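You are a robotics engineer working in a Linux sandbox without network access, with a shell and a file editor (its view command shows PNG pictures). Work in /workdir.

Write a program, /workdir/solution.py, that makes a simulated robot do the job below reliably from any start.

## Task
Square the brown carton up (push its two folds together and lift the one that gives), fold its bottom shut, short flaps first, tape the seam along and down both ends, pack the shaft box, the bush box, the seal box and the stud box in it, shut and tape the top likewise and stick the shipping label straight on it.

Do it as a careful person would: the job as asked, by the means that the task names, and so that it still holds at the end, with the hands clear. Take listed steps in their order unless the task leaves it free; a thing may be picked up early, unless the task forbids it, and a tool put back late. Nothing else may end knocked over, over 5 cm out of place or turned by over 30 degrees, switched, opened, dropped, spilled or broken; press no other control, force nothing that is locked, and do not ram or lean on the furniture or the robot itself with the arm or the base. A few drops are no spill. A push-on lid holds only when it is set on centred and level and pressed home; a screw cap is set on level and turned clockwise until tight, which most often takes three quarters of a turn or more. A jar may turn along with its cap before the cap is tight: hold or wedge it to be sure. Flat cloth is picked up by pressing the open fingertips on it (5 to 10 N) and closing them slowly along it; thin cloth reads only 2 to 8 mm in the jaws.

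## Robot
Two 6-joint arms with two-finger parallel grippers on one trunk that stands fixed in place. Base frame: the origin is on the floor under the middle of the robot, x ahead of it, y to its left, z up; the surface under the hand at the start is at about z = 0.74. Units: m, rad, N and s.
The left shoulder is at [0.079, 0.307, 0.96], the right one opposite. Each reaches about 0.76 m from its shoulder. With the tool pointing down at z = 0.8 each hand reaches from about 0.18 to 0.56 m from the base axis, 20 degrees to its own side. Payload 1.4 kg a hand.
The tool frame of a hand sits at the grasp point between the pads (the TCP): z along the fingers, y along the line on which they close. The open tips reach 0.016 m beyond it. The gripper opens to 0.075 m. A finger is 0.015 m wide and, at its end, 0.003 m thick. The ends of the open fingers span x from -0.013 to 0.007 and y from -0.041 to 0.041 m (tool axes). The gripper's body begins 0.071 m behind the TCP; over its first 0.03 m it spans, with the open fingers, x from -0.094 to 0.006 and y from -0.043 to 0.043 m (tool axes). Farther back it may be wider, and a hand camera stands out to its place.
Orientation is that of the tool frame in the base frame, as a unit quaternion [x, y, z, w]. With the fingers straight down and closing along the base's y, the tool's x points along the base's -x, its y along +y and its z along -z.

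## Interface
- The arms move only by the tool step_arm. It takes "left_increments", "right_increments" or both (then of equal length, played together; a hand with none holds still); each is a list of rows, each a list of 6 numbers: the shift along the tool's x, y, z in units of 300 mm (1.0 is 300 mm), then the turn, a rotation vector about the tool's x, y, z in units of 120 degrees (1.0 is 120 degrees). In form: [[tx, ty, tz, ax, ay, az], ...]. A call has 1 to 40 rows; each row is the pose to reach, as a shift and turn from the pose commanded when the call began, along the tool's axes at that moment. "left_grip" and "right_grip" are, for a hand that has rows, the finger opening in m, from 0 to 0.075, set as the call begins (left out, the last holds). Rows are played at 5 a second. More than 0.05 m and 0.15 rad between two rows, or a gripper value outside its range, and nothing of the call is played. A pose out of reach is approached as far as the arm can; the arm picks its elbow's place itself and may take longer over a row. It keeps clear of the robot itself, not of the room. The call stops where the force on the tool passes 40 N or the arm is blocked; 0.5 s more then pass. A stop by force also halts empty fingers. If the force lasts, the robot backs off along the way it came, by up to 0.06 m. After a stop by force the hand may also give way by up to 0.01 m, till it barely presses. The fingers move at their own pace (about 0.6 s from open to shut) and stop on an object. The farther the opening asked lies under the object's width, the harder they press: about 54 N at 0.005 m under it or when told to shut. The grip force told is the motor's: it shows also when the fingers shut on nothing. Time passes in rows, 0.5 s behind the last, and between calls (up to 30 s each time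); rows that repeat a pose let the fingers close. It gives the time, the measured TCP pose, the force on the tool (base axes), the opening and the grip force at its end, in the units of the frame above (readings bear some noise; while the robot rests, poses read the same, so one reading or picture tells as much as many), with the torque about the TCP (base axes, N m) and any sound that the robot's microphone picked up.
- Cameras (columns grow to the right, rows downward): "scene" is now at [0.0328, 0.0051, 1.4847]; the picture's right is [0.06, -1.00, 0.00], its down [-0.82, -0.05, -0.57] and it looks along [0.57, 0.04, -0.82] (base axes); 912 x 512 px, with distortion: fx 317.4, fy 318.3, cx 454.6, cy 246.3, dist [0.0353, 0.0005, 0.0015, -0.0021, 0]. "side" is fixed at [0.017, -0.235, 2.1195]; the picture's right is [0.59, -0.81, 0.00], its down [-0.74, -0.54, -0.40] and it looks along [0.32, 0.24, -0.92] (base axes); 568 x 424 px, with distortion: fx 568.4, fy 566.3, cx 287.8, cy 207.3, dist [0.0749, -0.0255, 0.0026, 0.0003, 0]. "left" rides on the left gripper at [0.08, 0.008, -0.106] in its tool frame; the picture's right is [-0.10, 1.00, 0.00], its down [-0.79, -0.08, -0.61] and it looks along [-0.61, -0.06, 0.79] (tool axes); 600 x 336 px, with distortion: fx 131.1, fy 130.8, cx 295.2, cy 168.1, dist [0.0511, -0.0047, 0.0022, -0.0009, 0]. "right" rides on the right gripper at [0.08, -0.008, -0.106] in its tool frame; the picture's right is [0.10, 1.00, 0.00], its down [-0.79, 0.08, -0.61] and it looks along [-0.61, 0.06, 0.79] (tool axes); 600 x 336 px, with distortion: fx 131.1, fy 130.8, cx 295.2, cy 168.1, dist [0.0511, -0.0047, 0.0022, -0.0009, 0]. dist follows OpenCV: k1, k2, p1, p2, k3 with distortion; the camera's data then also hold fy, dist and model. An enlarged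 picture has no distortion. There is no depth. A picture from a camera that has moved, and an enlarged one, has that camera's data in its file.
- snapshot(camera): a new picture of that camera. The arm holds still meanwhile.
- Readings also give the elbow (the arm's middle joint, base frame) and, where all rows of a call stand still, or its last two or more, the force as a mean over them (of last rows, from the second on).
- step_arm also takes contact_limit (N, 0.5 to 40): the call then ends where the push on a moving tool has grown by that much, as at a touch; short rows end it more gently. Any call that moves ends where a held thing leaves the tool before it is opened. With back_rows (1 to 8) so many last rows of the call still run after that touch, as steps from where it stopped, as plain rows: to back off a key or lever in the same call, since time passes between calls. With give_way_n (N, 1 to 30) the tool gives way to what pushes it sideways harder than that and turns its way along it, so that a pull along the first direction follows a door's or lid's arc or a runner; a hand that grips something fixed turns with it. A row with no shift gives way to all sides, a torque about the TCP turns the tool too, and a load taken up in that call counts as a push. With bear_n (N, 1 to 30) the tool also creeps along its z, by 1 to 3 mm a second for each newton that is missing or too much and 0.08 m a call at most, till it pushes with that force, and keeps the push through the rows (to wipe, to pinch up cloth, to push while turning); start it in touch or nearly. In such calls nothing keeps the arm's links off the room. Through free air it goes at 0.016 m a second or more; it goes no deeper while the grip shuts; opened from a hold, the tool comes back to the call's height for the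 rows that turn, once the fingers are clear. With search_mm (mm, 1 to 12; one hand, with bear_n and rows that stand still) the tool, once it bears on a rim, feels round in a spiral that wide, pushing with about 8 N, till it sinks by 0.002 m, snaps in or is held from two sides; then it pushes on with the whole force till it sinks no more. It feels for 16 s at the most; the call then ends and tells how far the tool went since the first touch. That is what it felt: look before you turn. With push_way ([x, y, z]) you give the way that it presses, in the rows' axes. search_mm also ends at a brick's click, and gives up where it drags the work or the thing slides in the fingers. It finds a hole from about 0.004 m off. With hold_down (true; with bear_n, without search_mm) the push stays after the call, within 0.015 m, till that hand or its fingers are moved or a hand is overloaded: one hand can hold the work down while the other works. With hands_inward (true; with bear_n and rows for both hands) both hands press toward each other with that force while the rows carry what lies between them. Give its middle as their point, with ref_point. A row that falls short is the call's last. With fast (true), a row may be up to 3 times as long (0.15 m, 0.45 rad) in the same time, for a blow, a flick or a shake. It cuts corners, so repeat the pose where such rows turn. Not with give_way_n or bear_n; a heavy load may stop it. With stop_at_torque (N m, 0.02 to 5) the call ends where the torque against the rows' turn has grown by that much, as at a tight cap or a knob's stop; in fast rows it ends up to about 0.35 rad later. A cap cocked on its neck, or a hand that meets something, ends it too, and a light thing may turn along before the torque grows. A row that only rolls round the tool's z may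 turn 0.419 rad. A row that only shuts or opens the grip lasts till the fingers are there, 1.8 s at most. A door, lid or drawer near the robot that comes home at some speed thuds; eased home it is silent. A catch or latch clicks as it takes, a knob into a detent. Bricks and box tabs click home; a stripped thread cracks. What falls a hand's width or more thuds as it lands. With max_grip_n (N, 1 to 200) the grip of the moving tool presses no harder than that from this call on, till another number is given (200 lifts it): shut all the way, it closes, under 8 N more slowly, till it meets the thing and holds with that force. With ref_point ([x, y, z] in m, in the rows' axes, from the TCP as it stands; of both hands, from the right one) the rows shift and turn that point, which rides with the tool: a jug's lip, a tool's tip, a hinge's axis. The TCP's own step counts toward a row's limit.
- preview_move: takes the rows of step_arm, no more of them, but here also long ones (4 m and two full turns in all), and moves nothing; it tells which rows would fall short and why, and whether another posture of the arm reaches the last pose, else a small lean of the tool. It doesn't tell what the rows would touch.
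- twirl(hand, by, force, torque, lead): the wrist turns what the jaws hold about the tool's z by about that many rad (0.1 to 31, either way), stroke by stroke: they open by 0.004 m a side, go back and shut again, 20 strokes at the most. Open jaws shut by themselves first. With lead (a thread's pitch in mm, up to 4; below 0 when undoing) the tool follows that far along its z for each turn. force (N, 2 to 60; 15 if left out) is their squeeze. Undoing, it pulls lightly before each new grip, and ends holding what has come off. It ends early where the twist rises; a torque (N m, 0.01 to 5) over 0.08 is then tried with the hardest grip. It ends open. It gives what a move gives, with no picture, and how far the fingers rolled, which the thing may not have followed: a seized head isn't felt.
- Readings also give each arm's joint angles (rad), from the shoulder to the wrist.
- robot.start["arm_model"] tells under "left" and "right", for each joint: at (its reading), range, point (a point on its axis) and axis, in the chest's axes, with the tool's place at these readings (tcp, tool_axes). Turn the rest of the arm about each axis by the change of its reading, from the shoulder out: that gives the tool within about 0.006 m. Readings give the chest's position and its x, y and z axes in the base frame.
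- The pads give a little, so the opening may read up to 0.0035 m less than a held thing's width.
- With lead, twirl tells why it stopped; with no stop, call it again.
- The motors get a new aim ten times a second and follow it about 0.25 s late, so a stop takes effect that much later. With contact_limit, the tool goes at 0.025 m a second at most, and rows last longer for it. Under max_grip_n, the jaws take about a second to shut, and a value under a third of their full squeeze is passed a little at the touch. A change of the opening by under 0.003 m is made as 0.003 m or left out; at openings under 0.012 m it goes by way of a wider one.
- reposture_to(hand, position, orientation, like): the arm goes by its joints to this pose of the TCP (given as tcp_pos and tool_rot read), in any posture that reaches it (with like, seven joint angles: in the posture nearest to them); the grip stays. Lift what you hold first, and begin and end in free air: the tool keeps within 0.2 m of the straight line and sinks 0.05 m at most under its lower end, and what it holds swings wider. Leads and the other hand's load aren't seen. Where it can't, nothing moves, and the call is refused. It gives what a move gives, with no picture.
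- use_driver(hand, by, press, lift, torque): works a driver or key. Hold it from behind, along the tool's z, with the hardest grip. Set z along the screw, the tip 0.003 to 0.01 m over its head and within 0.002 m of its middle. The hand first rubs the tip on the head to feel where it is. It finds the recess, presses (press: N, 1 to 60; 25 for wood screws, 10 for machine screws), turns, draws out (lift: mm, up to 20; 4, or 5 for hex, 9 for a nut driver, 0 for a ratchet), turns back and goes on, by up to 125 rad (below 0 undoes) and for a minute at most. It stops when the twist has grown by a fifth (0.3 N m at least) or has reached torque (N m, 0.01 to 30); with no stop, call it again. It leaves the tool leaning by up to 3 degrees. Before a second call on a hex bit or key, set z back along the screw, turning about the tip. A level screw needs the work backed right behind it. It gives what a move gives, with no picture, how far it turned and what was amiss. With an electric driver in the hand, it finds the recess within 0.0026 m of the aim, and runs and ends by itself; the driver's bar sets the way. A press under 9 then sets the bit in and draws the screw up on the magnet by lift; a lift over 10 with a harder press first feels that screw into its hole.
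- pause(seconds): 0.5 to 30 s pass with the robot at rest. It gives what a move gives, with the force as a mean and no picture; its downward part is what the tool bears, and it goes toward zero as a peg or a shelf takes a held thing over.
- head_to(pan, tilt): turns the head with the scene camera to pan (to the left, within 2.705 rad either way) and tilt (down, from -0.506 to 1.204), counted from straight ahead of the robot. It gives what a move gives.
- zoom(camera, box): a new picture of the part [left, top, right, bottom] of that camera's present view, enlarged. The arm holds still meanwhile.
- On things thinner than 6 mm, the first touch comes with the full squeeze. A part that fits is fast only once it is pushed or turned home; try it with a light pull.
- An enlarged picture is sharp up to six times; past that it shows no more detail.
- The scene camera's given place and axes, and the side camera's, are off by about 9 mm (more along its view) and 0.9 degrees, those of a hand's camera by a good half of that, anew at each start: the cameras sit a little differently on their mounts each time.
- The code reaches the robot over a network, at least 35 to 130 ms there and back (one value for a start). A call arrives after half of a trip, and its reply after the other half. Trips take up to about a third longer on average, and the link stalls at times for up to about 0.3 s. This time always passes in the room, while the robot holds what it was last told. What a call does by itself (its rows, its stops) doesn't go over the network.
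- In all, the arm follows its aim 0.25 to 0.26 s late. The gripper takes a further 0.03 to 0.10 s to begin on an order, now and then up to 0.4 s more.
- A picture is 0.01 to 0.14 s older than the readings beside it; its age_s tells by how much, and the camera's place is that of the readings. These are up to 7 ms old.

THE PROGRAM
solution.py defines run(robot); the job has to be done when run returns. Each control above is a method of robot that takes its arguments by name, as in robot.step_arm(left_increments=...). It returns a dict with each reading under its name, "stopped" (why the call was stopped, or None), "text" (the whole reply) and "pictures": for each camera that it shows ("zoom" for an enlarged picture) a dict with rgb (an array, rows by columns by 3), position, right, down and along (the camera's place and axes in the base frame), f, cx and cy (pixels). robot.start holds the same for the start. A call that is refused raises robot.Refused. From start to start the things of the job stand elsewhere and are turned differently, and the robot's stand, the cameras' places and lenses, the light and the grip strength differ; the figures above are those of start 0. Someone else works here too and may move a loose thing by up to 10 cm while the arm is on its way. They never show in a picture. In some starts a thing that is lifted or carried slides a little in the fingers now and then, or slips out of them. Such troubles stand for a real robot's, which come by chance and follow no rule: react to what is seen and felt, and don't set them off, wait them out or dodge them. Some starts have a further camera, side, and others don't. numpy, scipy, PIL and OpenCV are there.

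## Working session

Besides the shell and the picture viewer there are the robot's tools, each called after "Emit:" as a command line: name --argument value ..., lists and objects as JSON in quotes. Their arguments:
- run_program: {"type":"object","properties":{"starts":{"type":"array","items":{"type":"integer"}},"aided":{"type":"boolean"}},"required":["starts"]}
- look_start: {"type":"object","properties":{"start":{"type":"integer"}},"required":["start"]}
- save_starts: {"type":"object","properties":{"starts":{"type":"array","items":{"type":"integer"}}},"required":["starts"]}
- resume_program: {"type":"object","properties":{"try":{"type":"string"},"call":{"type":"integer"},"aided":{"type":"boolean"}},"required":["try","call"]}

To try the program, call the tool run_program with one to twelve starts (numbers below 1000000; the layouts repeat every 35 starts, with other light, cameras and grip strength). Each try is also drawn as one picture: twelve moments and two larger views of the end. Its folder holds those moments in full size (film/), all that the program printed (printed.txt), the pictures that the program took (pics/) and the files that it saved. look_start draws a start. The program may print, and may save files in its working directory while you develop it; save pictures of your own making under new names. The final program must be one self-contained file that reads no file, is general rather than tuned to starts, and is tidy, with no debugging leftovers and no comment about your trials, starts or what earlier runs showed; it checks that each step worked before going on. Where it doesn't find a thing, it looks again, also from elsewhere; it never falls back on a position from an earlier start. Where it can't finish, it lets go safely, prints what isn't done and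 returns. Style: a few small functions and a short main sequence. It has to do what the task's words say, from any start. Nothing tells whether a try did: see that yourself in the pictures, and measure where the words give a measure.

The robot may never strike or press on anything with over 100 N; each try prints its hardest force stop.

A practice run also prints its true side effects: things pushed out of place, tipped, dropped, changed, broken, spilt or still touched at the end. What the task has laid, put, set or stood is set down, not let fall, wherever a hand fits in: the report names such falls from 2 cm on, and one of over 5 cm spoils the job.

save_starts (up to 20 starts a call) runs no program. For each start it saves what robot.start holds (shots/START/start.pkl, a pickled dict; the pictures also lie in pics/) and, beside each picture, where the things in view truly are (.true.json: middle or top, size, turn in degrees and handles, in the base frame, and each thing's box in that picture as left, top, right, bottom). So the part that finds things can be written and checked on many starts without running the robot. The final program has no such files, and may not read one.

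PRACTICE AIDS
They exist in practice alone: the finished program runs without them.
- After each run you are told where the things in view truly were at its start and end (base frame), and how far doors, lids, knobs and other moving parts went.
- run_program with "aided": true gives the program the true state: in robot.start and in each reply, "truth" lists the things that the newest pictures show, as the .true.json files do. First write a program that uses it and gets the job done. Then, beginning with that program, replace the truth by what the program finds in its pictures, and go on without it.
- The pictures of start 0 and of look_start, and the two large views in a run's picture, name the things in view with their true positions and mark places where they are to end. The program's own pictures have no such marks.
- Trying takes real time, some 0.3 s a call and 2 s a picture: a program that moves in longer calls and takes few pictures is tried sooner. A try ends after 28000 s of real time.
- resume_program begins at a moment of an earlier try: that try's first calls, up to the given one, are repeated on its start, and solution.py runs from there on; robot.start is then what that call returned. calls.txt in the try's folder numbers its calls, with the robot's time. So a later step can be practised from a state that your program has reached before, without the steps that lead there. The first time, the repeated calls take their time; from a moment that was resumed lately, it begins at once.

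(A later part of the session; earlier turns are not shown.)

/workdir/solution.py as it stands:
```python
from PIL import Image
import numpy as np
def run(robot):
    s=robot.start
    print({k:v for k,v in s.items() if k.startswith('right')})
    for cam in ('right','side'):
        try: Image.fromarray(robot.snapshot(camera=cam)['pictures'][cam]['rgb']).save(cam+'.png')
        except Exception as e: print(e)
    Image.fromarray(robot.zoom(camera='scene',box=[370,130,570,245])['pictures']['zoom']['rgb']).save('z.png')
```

```bash
cd /workdir; ls; wc -l src/*.py dev/*.py build.py; cat build.py
```

```text
build.py
dev
mont.py
pics
runs
shots
solution.py
src
src_078
start0
tools_ov.py
v
   289 src/a_kin.py
   183 src/b_rig.py
    55 src/c_things.py
   599 src/d_see.py
  1058 src/e_job.py
   129 dev/aid.py
    16 dev/cases.py
    21 dev/col.py
    37 dev/debug.py
   119 dev/dry.py
   146 dev/dv.py
     6 dev/ed.py
    45 dev/ev.py
    86 dev/ex.py
    69 dev/kin.py
    13 dev/lib.py
    31 dev/ov.py
    30 dev/plan.py
    18 dev/tops.py
    55 dev/vl.py
    12 dev/x_crack.py
    14 dev/x_data.py
    12 dev/x_fetch.py
    22 dev/x_fric.py
     5 dev/x_label.py
    13 dev/x_probe.py
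    10 dev/x_t.py
    16 build.py
  3109 total
"""build.py final | [aid] [RUN FIRST] [to LAST] [+file]"""
import sys, glob, pickle, re
a = sys.argv[1:]
parts = sorted(glob.glob('/workdir/src/*.py'))
text = lambda fs: ''.join(open(f).read() for f in fs)
if a == ['final']:
    s = re.sub(r'^ *log\(.*\n', '', text(parts), flags=re.M)
else:
    extra = [x[1:] for x in a if x[0] == '+']; a = [x for x in a if x[0] != '+']
    aid = 'aid' in a; a = [x for x in a if x != 'aid']; last = 99
    if 'to' in a: last = int(a[a.index('to') + 1]); a = a[:a.index('to')]
    run = (a[0] if '_' in a[0] else glob.glob(f'/workdir/runs/{int(a[0]):03d}_*')[0].split('/')[-1]) if a else None; first = int(a[1]) if a else 0
    k = next(i for i, f in enumerate(parts) if 'e_job' in f)
    s = text(parts[:k] + ['/workdir/dev/aid.py'] * aid + parts[k:] + ['/workdir/dev/debug.py'] + extra) + f'FROM, FIRST, LAST = {run!r}, {first}, min({last}, len(STEPS) - 1)\n'
    if run: print(run, 'call', pickle.loads(pickle.load(open(f'/workdir/runs/{run}/steps.pk', 'rb'))[first])['n'])
open('/workdir/solution.py', 'w').write(s); compile(s, 'solution.py', 'exec')
```

```bash
cd /workdir; sed -n 1,420p src/e_job.py
```

```text
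# ---------------------------------------------------------------- picking and placing

def pick(rig, hand, name, grasp, width, force):
    """Takes a thing by this grasp (a pose in its frame) and lifts it a little; False if the jaws missed it."""
    place, gun = rig.places[name], name == 'gun'
    T, above = place @ grasp, (0.07 if gun else 0.055) * Z
    behind = moved(T, -0.022 * gun * place[:3, 0])
    rig.travel(hand, moved(behind, above), min(0.075, width + 0.03))
    if has_moved(rig, hand, name):
        return False
    rig.track({hand: [moved(behind, above - 0.015 * Z), behind] + [T] * gun}, cap=3)
    rig.grip(hand, 0, force)
    rig.shift(**{hand: above - 0.017 * Z})
    if abs(rig.opening(hand) - width) > 0.007:
        rig.move({hand: T})
        rig.grip(hand, 0.075)
        rig.shift(**{hand: above})
        return False
    rig.holds[hand], rig.load[hand] = name, balls_of(name, np.linalg.inv(grasp))
    del rig.blocks[name]
    return True


def persist(rig, action):
    """Does something with a thing in the hand, and begins anew if the thing slips out."""
    for _ in range(4):
        try:
            return action()
        except Slipped as slip:
            print(slip)
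            rig.withdraw()
            find(rig, slip.name)
    raise Trouble('a thing kept slipping from the fingers')


def release(rig, hand, name, place, spread=0.03):
    del rig.holds[hand]
    rig.grip(hand, min(0.075, rig.opening(hand) + spread))
    rig.load[hand] = NOTHING
    note(rig, name, place)


def set_down(rig, hand, name, grasp, place):
    T = place @ grasp
    rig.travel(hand, moved(T, 0.04 * Z), step=0.03)
    rig.track({hand: moved(T, 0.015 * Z)}, tries=2)
    rig.move({hand: [moved(rig.told[hand], -0.015 * Z), moved(T, -0.002 * Z)]}, 0.008)
    release(rig, hand, name, place)
    rig.shift(**{hand: (0.075 if name == 'gun' else 0.065) * Z})


def on_table(rig, points):
    """How far the outermost of these points lies inside the table's edges."""
    return -clearance(np.c_[points[:, :2], np.full((len(points), 2), [-1, 0])][:, None], [rig.table]).max()


def spots(xs, ys, yaws, z=TABLE):
    return [flat(x, y, yaw, z) for x in xs for y in ys for yaw in yaws]


def drag(rig, start, goal, height, reach, feet, weight, friction):
    """Slides the carton, which rests on these feet, with a fingertip of each hand on its top; reach gives their places along it."""
    path = [between(start, goal, s) for s in np.linspace(0, 1, 9)]
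    touches, others = {}, [None] * 3
    for hand, along in zip(HANDS, reach):
        def balls(poses):
            return arm_balls(hand, np.array([joints(hand, T) for T in poses[::4]]), hand_balls(0))

        def room(poses):
            apart = min(clearance(mine[None], [], theirs)[0] for mine, theirs in zip(balls(poses), others))
            return min(0.02, apart - 0.01, rig.rate(hand, [moved(T, up * Z) for T in poses[::4] for up in (0.01, 0.04)], ('carton',)))

        touches[hand] = best([[tip(put(T, [0, along, height]), aim(-azimuth * SIGN[hand], lean)) for T in path]
                              for lean in (25, 10, 37) for azimuth in (45, 20, 70, 0)], room, -0.005)
        others = balls(touches[hand])
    for hand, poses in touches.items():
        rig.travel(hand, moved(poses[0], 0.04 * Z), 0)
    rig.track({hand: moved(poses[0], 0.012 * Z) for hand, poses in touches.items()}, cap=3)
    rig.move({hand: poses[0] for hand, poses in touches.items()}, 0.01)
    down = 4 + weight / 2
    legs = {hand: np.diff([tip_of(T) for T in poses], axis=0) for hand, poses in touches.items()}
    work = friction * (2 * down + weight) * np.linalg.norm(np.diff([put(T, feet) for T in path], axis=0), axis=2).mean(1)
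    shares = work / (sum((leg ** 2).sum(1) for leg in legs.values()) + 1e-12)
    rig.move({hand: [pushing(hand, poses[0], -down * Z)]
              + [pushing(hand, T, share * leg - down * Z) for T, share, leg in zip(poses[1:], shares, legs[hand])]
              for hand, poses in touches.items()}, 0.01)
    rig.shift(left=0.05 * Z, right=0.05 * Z)


# ---------------------------------------------------------------- the gun

TAPING_GRASP = pose(HANDLE, aim(180))


def plain_grasp(lean):
    return pose(HANDLE, aim(0, lean))


def gun_room(rig, place, grasps):
    """Room to spare for the gun at this place, and for the hand at these grasps."""
    balls = balls_of('gun', moved(place, 0.012 * Z))
    room = clearance(balls[None], rig.obstacles(('gun', 'table')))[0]
    return min(room, on_table(rig, balls[6:]), *(rig.rate('right', moved(place @ G, up * Z), ('gun',), 0.05) + 0.3 * (up - 0.01) for G in grasps for up in (0.01, 0.05)))


def take_gun(rig, grasp):
    for _ in range(4):
        if 'right' in rig.holds:
            return
        find(rig, 'gun')
        if not pick(rig, 'right', 'gun', grasp, 0.022, 200):
            rig.retire('right')
    if 'right' not in rig.holds:
        raise Trouble('the tape gun could not be taken')


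def move_gun(rig, grasp, place):
    def carry():
        take_gun(rig, grasp)
        set_down(rig, 'right', 'gun', grasp, place)

    persist(rig, carry)


def turning_place(rig, C, height, lean):
    """The room at the place on the carton where the gun can lie so that the hand can take it either way round, and that place."""
    def room(T):
        poses = [moved(T @ G, up * Z) for G in (plain_grasp(lean), TAPING_GRASP) for up in (0.02, 0.055)]
        spare = 0.1 * margin('right', poses)
        return spare if spare < 0 else min(clearance(balls_of('gun', T)[None], rig.obstacles(('gun', 'carton', 'table')))[0], rig.rate('right', poses, ('gun', 'carton'), 0.05))

    xs, ys = ((-0.06, -0.03, 0), np.arange(-0.24, 0.04, 0.03)) if height < 0.05 else ((-0.03, 0), (-0.06, -0.03, 0, 0.03))
    places = [pose(put(C, [x, y, height]), turn(Z, yaw)) @ pose([-0.03, 0, 0]) for x in xs for y in ys for yaw in range(-100, -20, 10)]
    return max(((room(T), T) for T in places), key=lambda pair: pair[0])


def park_gun(rig):
    """Lays the gun, held for taping, as far to the right as there is room."""
    places = spots(np.arange(0.25, 0.6, 0.03), np.arange(-0.63, -0.1, 0.03), range(75, 300, 15))
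    places = sorted((T for T in places if margin('right', T @ TAPING_GRASP) > 0.12), key=lambda T: balls_of('gun', T)[:, 1].max())
    place = next((T for T in places if gun_room(rig, T, [TAPING_GRASP]) > 0.012), None)
    if place is None:
        raise Trouble('there is no room for the tape gun')
    move_gun(rig, TAPING_GRASP, place)


def home_lean(rig, ignore=()):
    return best((15, 25, 8, 0), lambda lean: min(0.015, rig.rate('right', [moved(rig.places['gun home'] @ plain_grasp(lean), up * Z) for up in (0, 0.065)], ('gun', 'table') + ignore)))


def ready_gun(rig):
    """Turns the gun round, since the wrist can tape with it only when it holds it back to front."""
    lean = home_lean(rig)
    move_gun(rig, plain_grasp(lean), turning_place(rig, rig.places['carton'], 0.012, lean)[1])
    park_gun(rig)


def return_gun(rig):
    """Slides the finished carton to where the label can be put on, and turns the gun round on it again."""
    lean, home = home_lean(rig, ('carton',)), balls_of('gun', rig.places['gun home'])[None]
    goals = [C for C in spots((0.44, 0.48), (0.05, 0.09, 0.13), (25, 0, 90))
             if standing_room(rig, C, 0.1) > 0.01 and clearance(home, [block(C, *SHAPES['top shut'][0])])[0] > 0.03]
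    goals = [C for yaw in (25, 0, 90) for C in goals if abs(yaw_of(C) - yaw) < 1 and turning_place(rig, C, CREASE['top'] + 0.003, lean)[0] > 0.008]
    goal = best([next(C for C in goals if round(yaw_of(C)) == yaw) for yaw in {round(yaw_of(C)) for C in goals}], lambda C: 200 - label_plan(rig, label_places(C))[0])
    slide_shut(rig, 'top', goal, lambda C, tries: near(C, goal, 0.02 + 0.005 * tries, 8 + 2 * tries))
    rig.retire('left')
    move_gun(rig, TAPING_GRASP, turning_place(rig, rig.places['carton'], CREASE['top'] + 0.003, lean)[1])
    move_gun(rig, plain_grasp(lean), rig.places['gun home'])


# ---------------------------------------------------------------- squaring and turning

def at_fold(C, hand, point, lean=45):
    return C @ tip(point, turn(X, -lean * SIGN[hand]) @ aim(0))


def fold_at(angle):
    """The right fold of the carton as it is opened."""
    return np.array([0, -0.12, 0.004]) + 0.168 * turn(X, -angle) @ -Y


def clamp(C, hand, centre, pitch, out=0.0):
    """Fingertips against an end wall."""
    R = turn(Y, pitch) @ axes(turn(X, -78 * SIGN[hand]) @ -Z, Z)
    return C @ tip(centre + (0.12 + out) * SIGN[hand] * Y - 0.005 * R[:, 0], R)


# For each quarter turn: the tilts (0 is bottom up), how far the bottom reaches, the grip point and the jaws' opening.
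TURNS = {1: ((-90, 0), DEPTH + FLAP, np.array([0, 0, 0.02]), 0.05),
         2: ((0, -90), DEPTH + 0.004, np.array([0.02, 0, 0]), 0.05),
         3: ((-90, -180), DEPTH + 0.004, np.array([0.02, 0, 0.01]), 0.035)}


def quarter_turn(number, start, goal):
    """Frames, grip points and angles by which the carton is turned."""
    tilts, bottom, grip, _ = TURNS[number]

    def height(tilt):
        up = np.cos(np.radians(tilt))
        return max(-up * bottom, up * (DEPTH + FLAP)) + 0.089 * abs(np.sin(np.radians(tilt)))

    shares = np.r_[0, np.linspace(0, 1, 10), 1]
    lifts = np.r_[0, np.full(10, 0.03), 0]
    turned = shares * (tilts[1] - tilts[0])
    return [(between(start, goal, s), (height(tilts[0] + a) + lift) * Z + turn(Y, a) @ grip, a + 90 * (number > 1))
            for s, a, lift in zip(shares, turned, lifts)]


def turn_plan(rig, number, start, goal, ignore=()):
    """The room that a quarter turn leaves, and each hand's best roll for it."""
    stages, rolls, spare = quarter_turn(number, start, goal), {}, 1

    def rate(hand, roll):
        poses = [clamp(C, hand, p, a + roll) for C, p, a in stages[4:9:2]]
        poses += [clamp(C, hand, p, a + roll, out) for C, p, a in (stages[0], stages[-1]) for out in (0, 0.02)]
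        return rig.rate(hand, poses, ('carton',) + ignore, TURNS[number][3])

    for hand in HANDS[::-1]:
        room, rolls[hand] = max((rate(hand, roll), roll) for roll in (-90, -75, -60, -45))
        spare = min(spare, room)
        if ignore and spare < -0.01:
            break
    return spare, rolls


def stations():
    """Places where the carton faces the robot, so that both hands reach it alike."""
    return [flat(x, y, np.degrees(np.arctan2(y, x - 0.06)) + skew)
            for x in (0.39, 0.42, 0.45, 0.48) for y in np.arange(0, 0.21, 0.03) for skew in (-6, -3, 0, 3)]


def outline(C, low, high):
    return put(C, [[x, y, 0] for x in (low[0], high[0]) for y in (low[1], high[1])])


def standing_room(rig, C, half):
    """Room round the carton that reaches so far across, and how safely it stands on the table."""
    rim = np.vstack([rod([x, -0.125, 0.03], [x, 0.125, 0.03], 0, 4) for x in (-half, half)])
    return min(clearance(np.c_[put(C, rim[:, :3]), rim[:, 3]][None], rig.obstacles(('carton', 'table', *BOXES)))[0],
               on_table(rig, outline(C, [-0.04, -0.12], [0.04, 0.12])) - 0.015)


def rate_station(rig, C):
    room = min(standing_room(rig, C, 0.137), 0.01 + 0.1 * swing_poses(C, C, 'bottom')[0])
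    return room if room < 0 else min(room, *(turn_plan(rig, n, C, C, tuple(BOXES))[0] for n in TURNS))


def rate_bench(rig, C):
    """How well the open carton stands for folding its short flaps and for packing."""
    return min(standing_room(rig, C, 0.1), 0.1 * swing_poses(C, C, 'bottom')[0], 0.1 * margin('left', inside(C, 'stud box', -0.036, 0.012, 0.02, 0)),
               rig.rate('left', long_flap(C, 'top', 'left', -1, 0, 0.025, 0.03), ('carton', *BOXES)),
               *(short_flap_skew(rig, C, end, hand)[0] for hand in HANDS for end in CREASE))


def rate_squaring(rig, C, station):
    boxes = tuple(BOXES)
    poses = {'left': [at_fold(C, 'left', [0, 0.14, 0.02]), at_fold(C, 'left', [0, 0.12, 0.03], 62)],
             'right': [at_fold(C, 'right', [0, -0.31, 0.02]), cradle(C, 10, 0.06), cradle(C, 90), cradle(C, 135)]}
    rim = np.vstack([rod([x, -0.29, 0.02], [x, 0.12, 0.02], 0, 9) for x in (-0.137, 0, 0.137)])
    room = clearance(np.c_[put(C, rim[:, :3]), rim[:, 3]][None], rig.obstacles(boxes + ('carton', 'table')))[0]
    spare = min(room, on_table(rig, outline(C, [-0.05, -0.29], [0.05, 0.14])) - 0.01,
                *(rig.rate(hand, poses[hand], boxes + ('carton', 'table')) for hand in HANDS))
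    return spare if spare < -0.003 else min(spare, turn_plan(rig, 1, C, station, boxes)[0])


def choose_places(rig):
    """Where the carton is turned, where its flaps are folded, where it is taped and where it is squared."""
    now = rig.places['carton']
    station = best(stations(), lambda C: min(rate_station(rig, C), 0.01) - 0.02 * gap(C, flat(0.44, 0, 0))[0], -0.005)
    bench = best([station] + spots((0.39, 0.42, 0.45), (0, 0.04, 0.08), (0, 8)), lambda C: min(rate_bench(rig, C), 0.01) - 0.01 * gap(C, station)[0], 0)
    options = spots(np.arange(0.38, 0.49, 0.02), np.arange(0, 0.22, 0.03), range(-1, 24, 6))
    squaring = best(options, lambda C: min(rate_squaring(rig, C, station), 0.01) - 0.01 * gap(C, now)[0], -0.003)
    rig.places.update(station=station, bench=bench, squaring=squaring, **{end + ' taping': taping_place(rig, end, bench) for end in CREASE})


LEFT_FOLD, RUN_UP, JAWS = 0.121 * Y, 0.016 * Y, 0.028


def squeeze(C, right, fold, force, left_lean=38, lift=1):
    """Commands under which the right hand, at this pose, pushes its fold toward the left fingertip."""
    way = C[:3, :3] @ unit(LEFT_FOLD - fold) * force
    return {'left': pushing('left', at_fold(C, 'left', LEFT_FOLD, left_lean), -way * [0.85, 0.85, 0] - (2 + 0.25 * force) * Z),
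            'right': pushing('right', right, way + lift * Z)}


def span(rig):
    return np.linalg.norm(tip_of(rig.at('left')) - tip_of(rig.at('right')))


def nudge(C, jaws, angle, out=0.0):
    """The right hand with its upper fingertip in the middle of the fold; at angle 0 the lower one is on the table."""
    reach = (jaws / 2 + 0.003) * np.sqrt(0.5)
    return at_fold(C, 'right', fold_at(angle) + [0, -0.002 - reach - out, reach - 0.006])


def meet_folds(rig, C, jaws):
    """Stands the left fingertip on the table as a stop and pushes the carton up to it; C is where it then lies."""
    poses = {'left': at_fold(C, 'left', LEFT_FOLD, 38), 'right': nudge(C, jaws, 0, 0.03)}
    for hand, T in poses.items():
        rig.travel(hand, moved(T, 0.035 * Z), jaws * (hand == 'right'))
    rig.track({hand: moved(T, 0.012 * Z) for hand, T in poses.items()}, cap=3)
    rig.move({hand: [T, pushing(hand, T, -(7 if hand == 'left' else 3) * Z)] for hand, T in poses.items()}, 0.008)
    hover = (rig.at('right')[2, 3] - poses['right'][2, 3] + 0.002) * Z
    rig.track({'right': [moved(nudge(C, jaws, 0, out), hover) for out in (0.03, 0.015)]}, cap=2, step=0.008)
    log('hover', hover[2], rig.at('right')[2, 3] - poses['right'][2, 3] - hover[2], tip_of(rig.at('left'))[2])
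    return rig.move(squeeze(C, moved(nudge(C, jaws, 0), hover), fold_at(0), 10, lift=0), 0.006)


def press_folds(rig, C, jaws, stages):
    steps = [squeeze(C, nudge(C, jaws, angle), fold_at(angle), force) for angle, force in stages]
    rig.move({hand: [step[hand] for step in steps] for hand in HANDS}, 0.008)


def crack_open(rig, C, jaws):
    """Pushes the folds together and lifts the right one, which gives; False if the carton stayed flat."""
    if not meet_folds(rig, C, jaws):
        return False
    before = span(rig)
    for stages in (((2, 24), (2, 24), (5, 24), (5, 24), (9, 22)), ((16, 16), (22, 12), (27, 10))):
        press_folds(rig, C, jaws, stages)
        log('crack', true_shear(rig), round(1000 * (span(rig) - before), 1))
        if span(rig) < before - 0.025:
            return False
    for stages in (((33, 8.5), (40, 7.5)), ((50, 7), (60, 6.5))):
        if span(rig) > before - 0.005:
            press_folds(rig, C, jaws, ((20, 4), (5, 2)))
            return False
        press_folds(rig, C, jaws, stages)
        log('crack', true_shear(rig), round(1000 * (span(rig) - before), 1))
    return True


def cradle(C, angle, out=0.0):
    """The right jaws, open by JAWS, astride the right fold."""
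    below = max(angle, 45)
    lower = JAWS * np.sqrt(0.5) / np.sin(np.radians(below)) * turn(X, -below) @ Y
    return at_fold(C, 'right', fold_at(angle) + lower + JAWS / 2 * turn(X, -45) @ Z - out * Y)


def lift_fold(rig, C, angles):
    """Lifts the fold in the right jaws through these angles; False if the carton does not follow."""
    steps = [squeeze(C, cradle(C, a), fold_at(a), np.interp(a, [10, 22, 30, 45, 60, 90], [18, 14, 11.5, 8.5, 6.5, 4.5]),
                     np.interp(a, [10, 30, 75, 105], [38, 45, 45, 62])) for a in angles]
    rig.insist({hand: [step[hand] for step in steps] for hand in HANDS}, 0.009, {'right': JAWS})
    log('lift', angles[-1], true_shear(rig), rig.at('right')[:3, 3] - cradle(C, angles[-1])[:3, 3], tip_of(rig.at('left')) - put(C, LEFT_FOLD), round(span(rig), 3))
    if span(rig) < np.linalg.norm(LEFT_FOLD - fold_at(angles[-1])) + 0.03:
        return True
    rig.insist({'right': [cradle(C, a) for a in np.linspace(angles[-1], 10, 6)]}, 0.012)
    rig.grip('right', 0.07)
    rig.insist({'right': cradle(C, 10, 0.07)}, 0.012)
    return False


def take_fold(rig, C, shear):
    """Stands the left fingertip down as a stop and lifts the fold of a carton that is ajar already."""
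    stop, angle = at_fold(C, 'left', LEFT_FOLD, 38), max(13, shear)
    rig.travel('left', moved(stop, 0.035 * Z), 0)
    rig.move({'left': [stop, pushing('left', stop, -7 * Z)]}, 0.008)
    rig.travel('right', cradle(C, angle, 0.07), 0.07)
    rig.move({'right': [cradle(C, angle, 0.05), cradle(C, angle, RUN_UP[1])]}, 0.012)
    rig.grip('right', JAWS)
    return all(lift_fold(rig, C, (a,)) for a in (14, 22, 30, 45, 60) if a > shear)


def square_up(rig):
    """Opens the carton and bends it past square, so that it springs back to square."""
    for jaws in (0.007, 0.01, 0.004, 0.007, 0.01, None):
        C, shear = find_tube(rig)
        if abs(shear - 90) < 12:
            return
        if jaws is None or shear > 90:
            raise Trouble('the carton could not be squared')
        C = (place_flat(rig) if shear < 15 else C) @ pose(RUN_UP)
        opened = crack_open(rig, C, jaws) if shear < 5.5 else take_fold(rig, C, shear)
        if opened and all(lift_fold(rig, C, angles) for angles in ((75,), (90, 105), (120,), (130,))):
            rig.call('pause', seconds=30)
            rig.insist({'right': [cradle(C, a) for a in (120, 105, 90)] + [backed(cradle(C, 85), 0.04)]}, 0.012)
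            rig.insist({'left': at_fold(C, 'left', LEFT_FOLD + [0, 0.03, 0.004], 62)}, 0.012)
            rig.shift(left=C[:3, :3] @ [0, 0.03, 0.06])
        else:
            rig.shift(left=C[:3, :3] @ [0, 0.02, 0.05], right=C[:3, :3] @ [0, -0.05, 0.03])


def turn_over(rig, number, before, after):
    """Turns the carton by a quarter between both hands and sets it down at the station."""
    start = find_tube(rig)[0] if before == 'lying' else find_carton(rig, before)
    spare, rolls = turn_plan(rig, number, start, rig.places['station'])
    log('turn', number, spare, rolls)
    if spare < -0.035:
        raise Trouble('the carton stands where it cannot be turned')
    plan = quarter_turn(number, start, rig.places['station'])

    def poses(stages, out=0.0, force=0.0):
        return {hand: [pushing(hand, clamp(C, hand, p, a + rolls[hand], out), -force * SIGN[hand] * C[:3, 1]) for C, p, a in stages] for hand in HANDS}

    for hand, (T,) in poses(plan[:1], 0.02).items():
        rig.travel(hand, T, TURNS[number][3])
    rig.move(poses(plan[:1]), 0.012)
    for stages in (plan[:1] + plan[:2], plan[2:7], plan[7:-1], plan[-1:]):
        rig.move(poses(stages, force=6), 0.011)
        log(' turning', turn_report(rig, stages[-1]))
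    rig.move(poses(plan[-1:], 0.003), 0.006)
    rig.move(poses(plan[-1:], 0.035))
    note(rig, 'carton', rig.places['station'], after)


# ---------------------------------------------------------------- the flaps

def on_flap(C, end, way, angle, R, out, aside, up=0.068):
    """The hand, turned by R, with its fingertip on the outside of the flap that folds this way."""
    crease = CREASE[end] * Z - way * [WIDTH, LENGTH, 0] - 0.0035 * abs(way[1]) * Z
    return C @ tip(crease + aside + turn(np.cross(Z, way), angle) @ (up * Z - out * way), R)


def short_flap(C, end, hand, skew, angle, out=0.002):
    R = aim(-90 * SIGN[hand] + skew, np.interp(angle, [0, 30, 70, 130], [60, 45, 45, 15]))
    return on_flap(C, end, -SIGN[hand] * Y, angle, R, out, 0.025 * (end == 'top' and hand == 'right') * X)
```

```bash
cd /workdir; sed -n 420,760p src/e_job.py
```

```text
def short_flap_skew(rig, C, end, hand):
    """The room that a hand has at its short flap, and how far it is best turned for it."""
    return max((min(0.012, rig.rate(hand, [short_flap(C, end, hand, skew, *at) for at in ((0, 0.04), (30, 0.06), (70,), (97,), (125,), (155,))], ('carton', *BOXES)))
                - 1e-5 * abs(skew), skew) for skew in (0, -12, 12, -24, 24))


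def long_flap(C, end, hand, side, angle, out=0.003, along=0.0, azimuth=-125, up=0.068):
    """A fingertip on the outside of the far (side 1) or near (side -1) long flap."""
    aims = ((azimuth, 50, 0), (-90, 25, -22)) if side > 0 else ((0, 65, 0), (0, 35, 0)) if hand == 'right' else ((-50, 55, 0), (-50, 35, 0))
    R = aim(*(np.interp(angle, [0, 90], pair) for pair in zip(*aims)))
    return on_flap(C, end, -side * X, angle, R, out, along * Y, up)


def bend(rig, on, spans, cap=12, force=0, brace=None):
    """Bends flaps through their spans of angles; the fingertips wait for the card, so as not to slide down it.

    brace gives the hand that keeps the carton in place meanwhile, its pose and how hard it bears down."""
    angle, last, stalls = min(a for a, _ in spans.values()), max(b for _, b in spans.values()), 0
    for _ in range(8 + int(last - angle) // 8):
        goals, ways, push = {}, {}, {}
        for hand, span in spans.items():
            a = np.clip(angle, *span)
            goals[hand], ways[hand] = on(hand, a), unit(tip_of(on(hand, a + 1)) - tip_of(on(hand, a - 1)))
            push[hand] = force * min(1, (a - span[0]) / 28) * ways[hand]
        if brace:
            hand, T, down = brace
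            goals[hand], ways[hand] = rig.level(hand, T) if down else T, sum(ways.values()) * [-1, -1, 0]
            push[hand] = sum(push.values()) * [-1, -1, 0] - down * Z
        rig.track(goals, cap, push=push)
        lag = sum((tip_of(T) - tip_of(rig.at(hand))) @ ways[hand] for hand, T in goals.items()) / len(spans) / 0.0012
        log(' bend', round(angle), round(lag))
        stalls = (stalls + 1) * (lag > 19)
        if angle == last and lag < 6 or stalls > 3:
            return
        angle = min(last, angle + np.clip(20 - lag, 0, 14))


def fold_short_flaps(rig, end):
    """Bends both flaps far in and holds them, since card springs back; over the boxes a long flap traps the right one."""
    deepest = {'left': 155, 'right': 155 if end == 'bottom' else 97}

    def on(hand, *at):
        return short_flap(C, end, hand, skews[hand], *at)

    def let_go(*hands):
        rig.insist({hand: [on(hand, a) for a in np.linspace(deepest[hand], 45, 8)] + [on(hand, 30, 0.06)] for hand in hands}, 0.025)

    def trap(hand, angle, out=0.003):
        return long_flap(C, end, hand, -1, angle, out, 0.03)

    for tries in range(4):
        C, angles = on_bench(rig, end), rig.flaps
        if min(angles[hand] for hand in HANDS) > 76:
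            return
        if tries == 3:
            raise Trouble('the short flaps would not stay in')
        skews = {hand: short_flap_skew(rig, C, end, hand)[1] for hand in HANDS}
        first = {hand: np.clip(angles[hand] - 10, -5, 70) for hand in HANDS}
        for hand in HANDS:
            rig.travel(hand, on(hand, first[hand], 0.04), 0)
        rig.track({hand: on(hand, first[hand], 0.015) for hand in HANDS}, cap=3)
        ahead = max(HANDS, key=first.get)
        if abs(first['left'] - first['right']) > 25:
            first[ahead] = 97
            bend(rig, on, {ahead: (angles[ahead], 97)})
        bend(rig, on, {hand: (first[hand], deepest[hand]) for hand in HANDS})
        rig.call('pause', seconds=30)
        if end == 'top':
            let_go('left')
            rig.travel('left', trap('left', 0, 0.025))
            bend(rig, trap, {'left': (0, 70)}, 8)
            let_go('right')
            rig.move({'left': [trap('left', 45), trap('left', 25, 0.04)]})
        else:
            let_go(*HANDS)


def swing_poses(start, goal, end):
    """The left jaws round the far flap's edge on the way from start to goal, and the margin that the joints keep."""
    options = [[between(start, goal, s) @ pose([WIDTH, along, CREASE[end] + 0.072 + 0.004 * (lean > 70)], aim(-90, lean)) for s in np.linspace(0, 1, 6)]
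               for along, lean in ((0.06, 50), (0.06, 62), (0.03, 62), (0.03, 68), (0.02, 75))]
    return max(((min(0.15, margin('left', poses + [moved(poses[k], 0.04 * Z) for k in (0, -1)])), poses) for poses in options), key=lambda pair: pair[0])


def swing_to(rig, end, goal):
    """Slides and turns the open carton by its far flap."""
    for _ in range(3):
        C = find_carton(rig, end + ' open')
        if near(C, goal, 0.015, 4.5):
            return C
        poses = swing_poses(C, goal, end)[1]
        rig.travel('left', moved(poses[0], 0.04 * Z), 0.07)
        rig.track({'left': [moved(poses[0], 0.025 * Z), poses[0]]}, cap=3)
        rig.grip('left', 0)
        rig.track({'left': poses[1:] + poses[-1:]}, cap=6, step=0.012)
        rig.grip('left', 0.05)
        rig.shift(left=0.02 * Z)
        rig.track({'left': moved(poses[-1], 0.052 * Z)}, cap=3, tries=2)
        note(rig, 'carton', goal, end + ' open')
    return find_carton(rig, end + ' open')


def on_bench(rig, end):
    C = find_carton(rig, end + ' open')
    return C if rate_bench(rig, C) > 0.003 or rig.flaps['left'] > 76 else swing_to(rig, end, rig.places['bench'])


def bend_long_flaps(rig, C, end, angles):
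    """Bends one long flap down after the other, and the other hand keeps the carton from sliding away."""
    def on(hand, angle, out=0.003, up=0.068):
        return long_flap(C, end, hand, SIGN[hand], angle, out, azimuth=azimuth, up=up)

    azimuth = best((-155, -145, -135, -125, -115), lambda a: min(0.012, rig.rate('left', [long_flap(C, end, 'left', 1, *at, azimuth=a) for at in ((0, 0.035), (35, 0.05), (88,))], ('carton',))) - 1e-5 * a, -0.03)
    for hand in HANDS[::-1]:
        rig.travel(hand, on(hand, angles[hand], 0.035), 0.04 * (hand == 'right'))
    order, brace = HANDS[::-1], None
    if angles['right'] < 25:
        order, brace = HANDS, ('right', on('right', angles['right'], 0, 0.04), 0)
        rig.track({'right': on('right', angles['right'], 0.015, 0.04)}, cap=3)
    for hand in order:
        rig.lead[hand] = np.zeros(6)
        rig.track({hand: on(hand, angles[hand], 0.015)}, cap=3)
        bend(rig, on, {hand: (angles[hand] - 5, 88)}, 7, 4.5, brace)
        brace, rig.lead[hand] = (hand, on(hand, 88), 11), np.zeros(6)
        rig.move({hand: pushing(hand, on(hand, 88), -11 * Z)}, 0.012)
    rig.call('pause', seconds=4)
    rig.move({hand: [on(hand, a) for a in (75, 62, 50)] + [on(hand, 35, 0.05)] for hand in HANDS}, 0.02)


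def fold_long_flaps(rig, end):
    """Turns the carton to where it is taped, and bends its long flaps until they stay half shut."""
    rig.retire('right')
    for tries in range(4):
        C = find_carton(rig, end + ' open')
        if rig.flaps['far'] < 15:
            C = swing_to(rig, end, rig.places[end + ' taping'])
        if min(rig.flaps['far'], rig.flaps['near']) > 40:
            return note(rig, 'carton', C, end + ' ajar')
        if tries < 3:
            bend_long_flaps(rig, C, end, {'left': rig.flaps['far'], 'right': rig.flaps['near']})
    raise Trouble('the long flaps would not stay down')


# ---------------------------------------------------------------- taping

def gun_on(C, end, along, up, tilt):
    """The right hand's pose with the roller's middle at this place on the seam's plane."""
    R = turn(X, tilt) @ np.column_stack([-Z, -Y, -X])
    return C @ pose([0, along, CREASE[end] + 0.0035 + up] - R @ ROLLER, R) @ TAPING_GRASP


def press_on(C, end, across, along, R, up=0.0):
    return C @ tip([across, along, CREASE[end] + 0.0035 + up], R)


# The fingertips grip only while they stand within some 40 degrees of square to the card.
FIRST_HOLD = (0, 0.088, aim(-90, 34))
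STROKE = ((-0.165, -0.06, -3), (-0.162, 0.035, -3), (0, 0.012, -25), (0.12, 0.012, -48), (0.152, 0.018, -48),
          (0.137, -0.065, -48), (0.15, -0.06, -20))


def side_hold(rig, C, end):
    """The room that the left hand has while the gun goes down the left end, and how it best holds the carton then."""
    def room(hold):
        left = arm_balls('left', joints('left', press_on(C, end, *hold)), hand_balls(0))
        return min(0.015, clearance(left, [], arm)[0] - 0.028, clearance(left, [], gun)[0]) - 0.07 * hold[1]

    q = np.array([joints('right', gun_on(C, end, *at)) for at in STROKE[2:]])
    arm, gun = (arm_balls('right', q, balls).reshape(-1, 4) for balls in (hand_balls(0.022), balls_of('gun', np.linalg.inv(TAPING_GRASP))))
    holds = [(0.06, along, aim(*angles)) for along in (0, 0.04, 0.08)
             for angles in ((-90, 25, -22), (-90, 15, -28), (-110, 28, -18), (-135, 33, -8), (-160, 34, 0))]
    holds = [hold for hold in holds if rig.rate('left', [press_on(C, end, *hold, up) for up in (0, 0.05)], ('carton', *BOXES)) > 0.01]
    return max(((room(hold), hold) for hold in holds), key=lambda pair: pair[0], default=(-1, None))


def taping_place(rig, end, station):
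    def score(C):
        ignore = ('carton', 'table', 'gun') + tuple(BOXES)
        hold = press_on(C, end, *FIRST_HOLD)
        spare = min(0.025, standing_room(rig, C, 0.1),
                    rig.rate('right', [gun_on(C, end, *at) for at in STROKE], ignore, 0.022, balls_of('gun', np.linalg.inv(TAPING_GRASP))),
                    0.2 * swing_poses(C, C, end)[0], rig.rate('left', [pushing('left', hold, -14 * Z), moved(hold, 0.085 * Z)], ignore, 0.055),
                    *(rig.rate(hand, [long_flap(C, end, hand, SIGN[hand], *at) for at in ((0, 0.035), (35, 0.05), (88,))], ignore) for hand in HANDS))
        return spare if spare < 0 else min(spare, side_hold(rig, C, end)[0]) + 0.1 * spare + 0.002 * (1 - gap(C, station)[1])

    return best(spots(np.arange(0.36, 0.52, 0.03), np.arange(-0.09, 0.07, 0.03), (45, 53, 60, 67)), score, -0.005)


def hold_down(rig, C, end, hold, stages, push):
    """Presses on the top with both left fingers, through stages of height and opening."""
    rig.travel('left', press_on(C, end, *hold, stages[0][0]), stages[0][1])
    for up, opening in stages[1:]:
        rig.track({'left': press_on(C, end, *hold, up)}, cap=12, grip={'left': opening})
    rig.move({'left': pushing('left', press_on(C, end, *hold, 0.003), C[:3, :3] @ push)}, 0.01)
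    log('hold', tip_of(rig.at('left'))[2] - C[2, 3] - CREASE[end] - 0.0035, rig.force('left'), flaps(truth(rig)))


class Stroke:
    """The roller's run over the carton; what it touches and what the camera sees tell how far off the readings are."""

    def __init__(self, rig, C, end):
        self.rig, self.C, self.end = rig, C, end
        self.error, self.doubt = np.zeros(3), 0.015 ** 2 * np.eye(3)
        self.sag, self.pull = np.zeros(6), np.zeros(3)

    def seam(self):
        return moved(self.C, (CREASE[self.end] + 0.0035) * Z)

    def place(self):
        """Where the roller's middle is, across, along and above the seam."""
        return put(np.linalg.inv(self.seam()), put(self.rig.at('right') @ np.linalg.inv(TAPING_GRASP), ROLLER) + self.error)

    def learn(self, ways, point):
        """Takes in that the roller's middle lies level with the point in each of these ways."""
        ways = np.atleast_2d(ways)
        self.doubt += 0.004 ** 2 * np.eye(3)
        gain = self.doubt @ ways.T @ np.linalg.inv(ways @ self.doubt @ ways.T + 0.002 ** 2 * np.eye(len(ways)))
        self.error += gain @ ways @ (point - put(self.seam(), self.place()))
        self.doubt -= gain @ ways @ self.doubt

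    def sight(self):
        found = find_roller(self.rig, put(self.seam(), self.place()))
        if found is not None:
            self.learn(*found)

    def roll(self, along, up, tilt, push=(0, 0), tries=1, step=0.01):
        """Runs the roller to this place, pushing along and up with these forces and pulling as the tape asks."""
        free, R = np.r_[0, push] == 0, self.C[:3, :3]
        T = moved(gun_on(self.C, self.end, along, up, tilt), -self.error)
        gun, q = T @ np.linalg.inv(TAPING_GRASP), joints('right', T)
        J = R.T @ jacobian('right', q, put(gun, ROLLER))
        for _ in range(tries):
            self.pull *= free
            lead = J.T @ (self.pull + np.r_[0, push]) / STIFFNESS + lead_for('right', T, 4.5 * Z, put(gun, [0.03, 0, 0.029]))
            self.rig.insist({'right': tool('right', q + lead + self.sag)}, step)
            miss = free * ([0, along, up] - self.place())
            self.pull = np.clip(self.pull + 0.7 * np.linalg.solve(J / STIFFNESS @ J.T, miss), -9, 9)
            log('roll', (along, up, tilt), push, roller_report(self.rig, self.C, self.end), 'est', (self.place() * 1000).round(), 'pull', self.pull.round(1), self.rig.heard[-12:])
            if np.linalg.norm(miss) < 0.004:
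                break
        return T

    def settle(self, *at):
        """Goes to a place in free air and learns how far the arm sags there."""
        T = self.roll(*at, step=0.02)
        self.sag += 0.8 * (joints('right', T) - joints('right', self.rig.at('right')))
        self.pull = np.zeros(3)

    def touch(self, along, up, tilt, push):
        """Bears on the carton and learns where its face is."""
        self.roll(along, up, tilt, push)
        k = 1 if push[0] else 2
        if abs(self.place()[k] - (along, up)[k - 1]) > 0.028:
            raise Trouble('the roller missed the carton')
        self.doubt += 0.008 ** 2 * np.outer(self.C[:3, k], self.C[:3, k])
        self.learn(self.C[:3, k], put(self.seam(), [0, along, up]))
        self.roll(along, self.place()[2] if k == 1 else up, tilt, push)


WALL = LENGTH + 0.0145   # where the roller's middle is as it bears on an end wall


def bring_gun(rig, end):
    """Holds the long flaps down with the left hand and brings the gun over the carton's right end."""
    take_gun(rig, TAPING_GRASP)
    C = find_carton(rig, end + ' ajar')
    hold_down(rig, C, end, FIRST_HOLD, ((0.085, 0.075), (0.048, 0.075), (0.036, 0.062), (0.025, 0.053), (0.014, 0.048), (0.005, 0.042)), [0, -3, -14])
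    C = find_held_carton(rig, end)
    rig.travel('right', gun_on(C, end, -0.15, 0.05, -3), step=0.035)
    return Stroke(rig, C, end)


def tape_right_end(stroke):
    stroke.settle(-0.16, 0.03, -3)
    stroke.sight()
    stroke.roll(-0.163, -0.064, -3, tries=2, step=0.02)
    stroke.touch(-WALL, -0.064, -3, (7, 0))
    for up in (-0.04, -0.016):
        stroke.roll(-WALL, up, -3, (7, 0))
    stroke.roll(-WALL, 0.028, -3, tries=3)
    stroke.sight()
    stroke.roll(-0.109, 0.028, -3, tries=4)


def tape_seam(rig, stroke):
    stroke.touch(-0.109, 0.0125, -3, (0, -7))
    stroke.sight()
    for along, tilt in ((-0.08, -6), (-0.05, -10), (-0.02, -15)):
        stroke.roll(along, 0.0125, tilt, (0, -7))
    rig.shift(left=0.05 * Z)
    hold_down(rig, stroke.C, stroke.end, side_hold(rig, stroke.C, stroke.end)[1], ((0.04, 0), (0.01, 0)), [0, 2, -13])
    stroke.C = find_held_carton(rig, stroke.end)
    for along, tilt in ((0.02, -28), (0.05, -40), (0.08, -48)):
        stroke.sight()
        stroke.roll(along, 0.0125, tilt, (0, -7))
    stroke.touch(0.09, 0.0125, -48, (0, -7))
    stroke.sight()
    stroke.roll(0.113, 0.0125, -48, (0, -7), tries=2)


def tape_left_end(rig, stroke):
    """Rolls down the left end and tips the gun until its blade is heard to cut."""
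    stroke.roll(0.152, 0.018, -48, tries=3)
    stroke.roll(0.15, -0.013, -48, tries=3)
    stroke.touch(WALL, -0.013, -48, (-7, 0))
    rig.heard = ''
    stroke.roll(WALL, -0.04, -48, (-7, 0), tries=2)
    for tilt, force in ((-20, 5), (-14, 8), (-8, 9)):
        stroke.roll(WALL, -0.064, -48, (-7, 0), tries=2)
        stroke.roll(WALL, -0.064, tilt, (-force, 0))
        if 'snap' in rig.heard:
            return
    log('NOT CUT')


def tape(rig, end):
    """Lays one strip up the right end, along the seam and down the left end, and cuts it."""
    stroke, rig.heard = persist(rig, lambda: bring_gun(rig, end)), ''
    tape_right_end(stroke)
    tape_seam(rig, stroke)
    log('seam', rig.heard.count('rip'), rig.heard.count('snap'))
    tape_left_end(rig, stroke)
    stroke.pull = np.zeros(3)
    stroke.roll(0.15, -0.06, -25, step=0.015)
    rig.shift(left=0.05 * Z)
    rig.retire('left')
    stroke.roll(0.165, -0.055, -25, step=0.015)
    stroke.roll(0.17, 0.04, -35, step=0.02)
    log('taped', rig.heard.count('rip'), rig.heard.count('snap'), flaps(truth(rig)), tape_shot(rig, stroke.C, end))
    find_carton(rig, end + ' shut')
    park_gun(rig)


def slide_shut(rig, end, goal, serves):
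    """Slides the taped carton toward the goal until its place serves."""
    for tries in range(5):
        C = find_carton(rig, end + ' shut')
        if serves(C, tries):
            return
```

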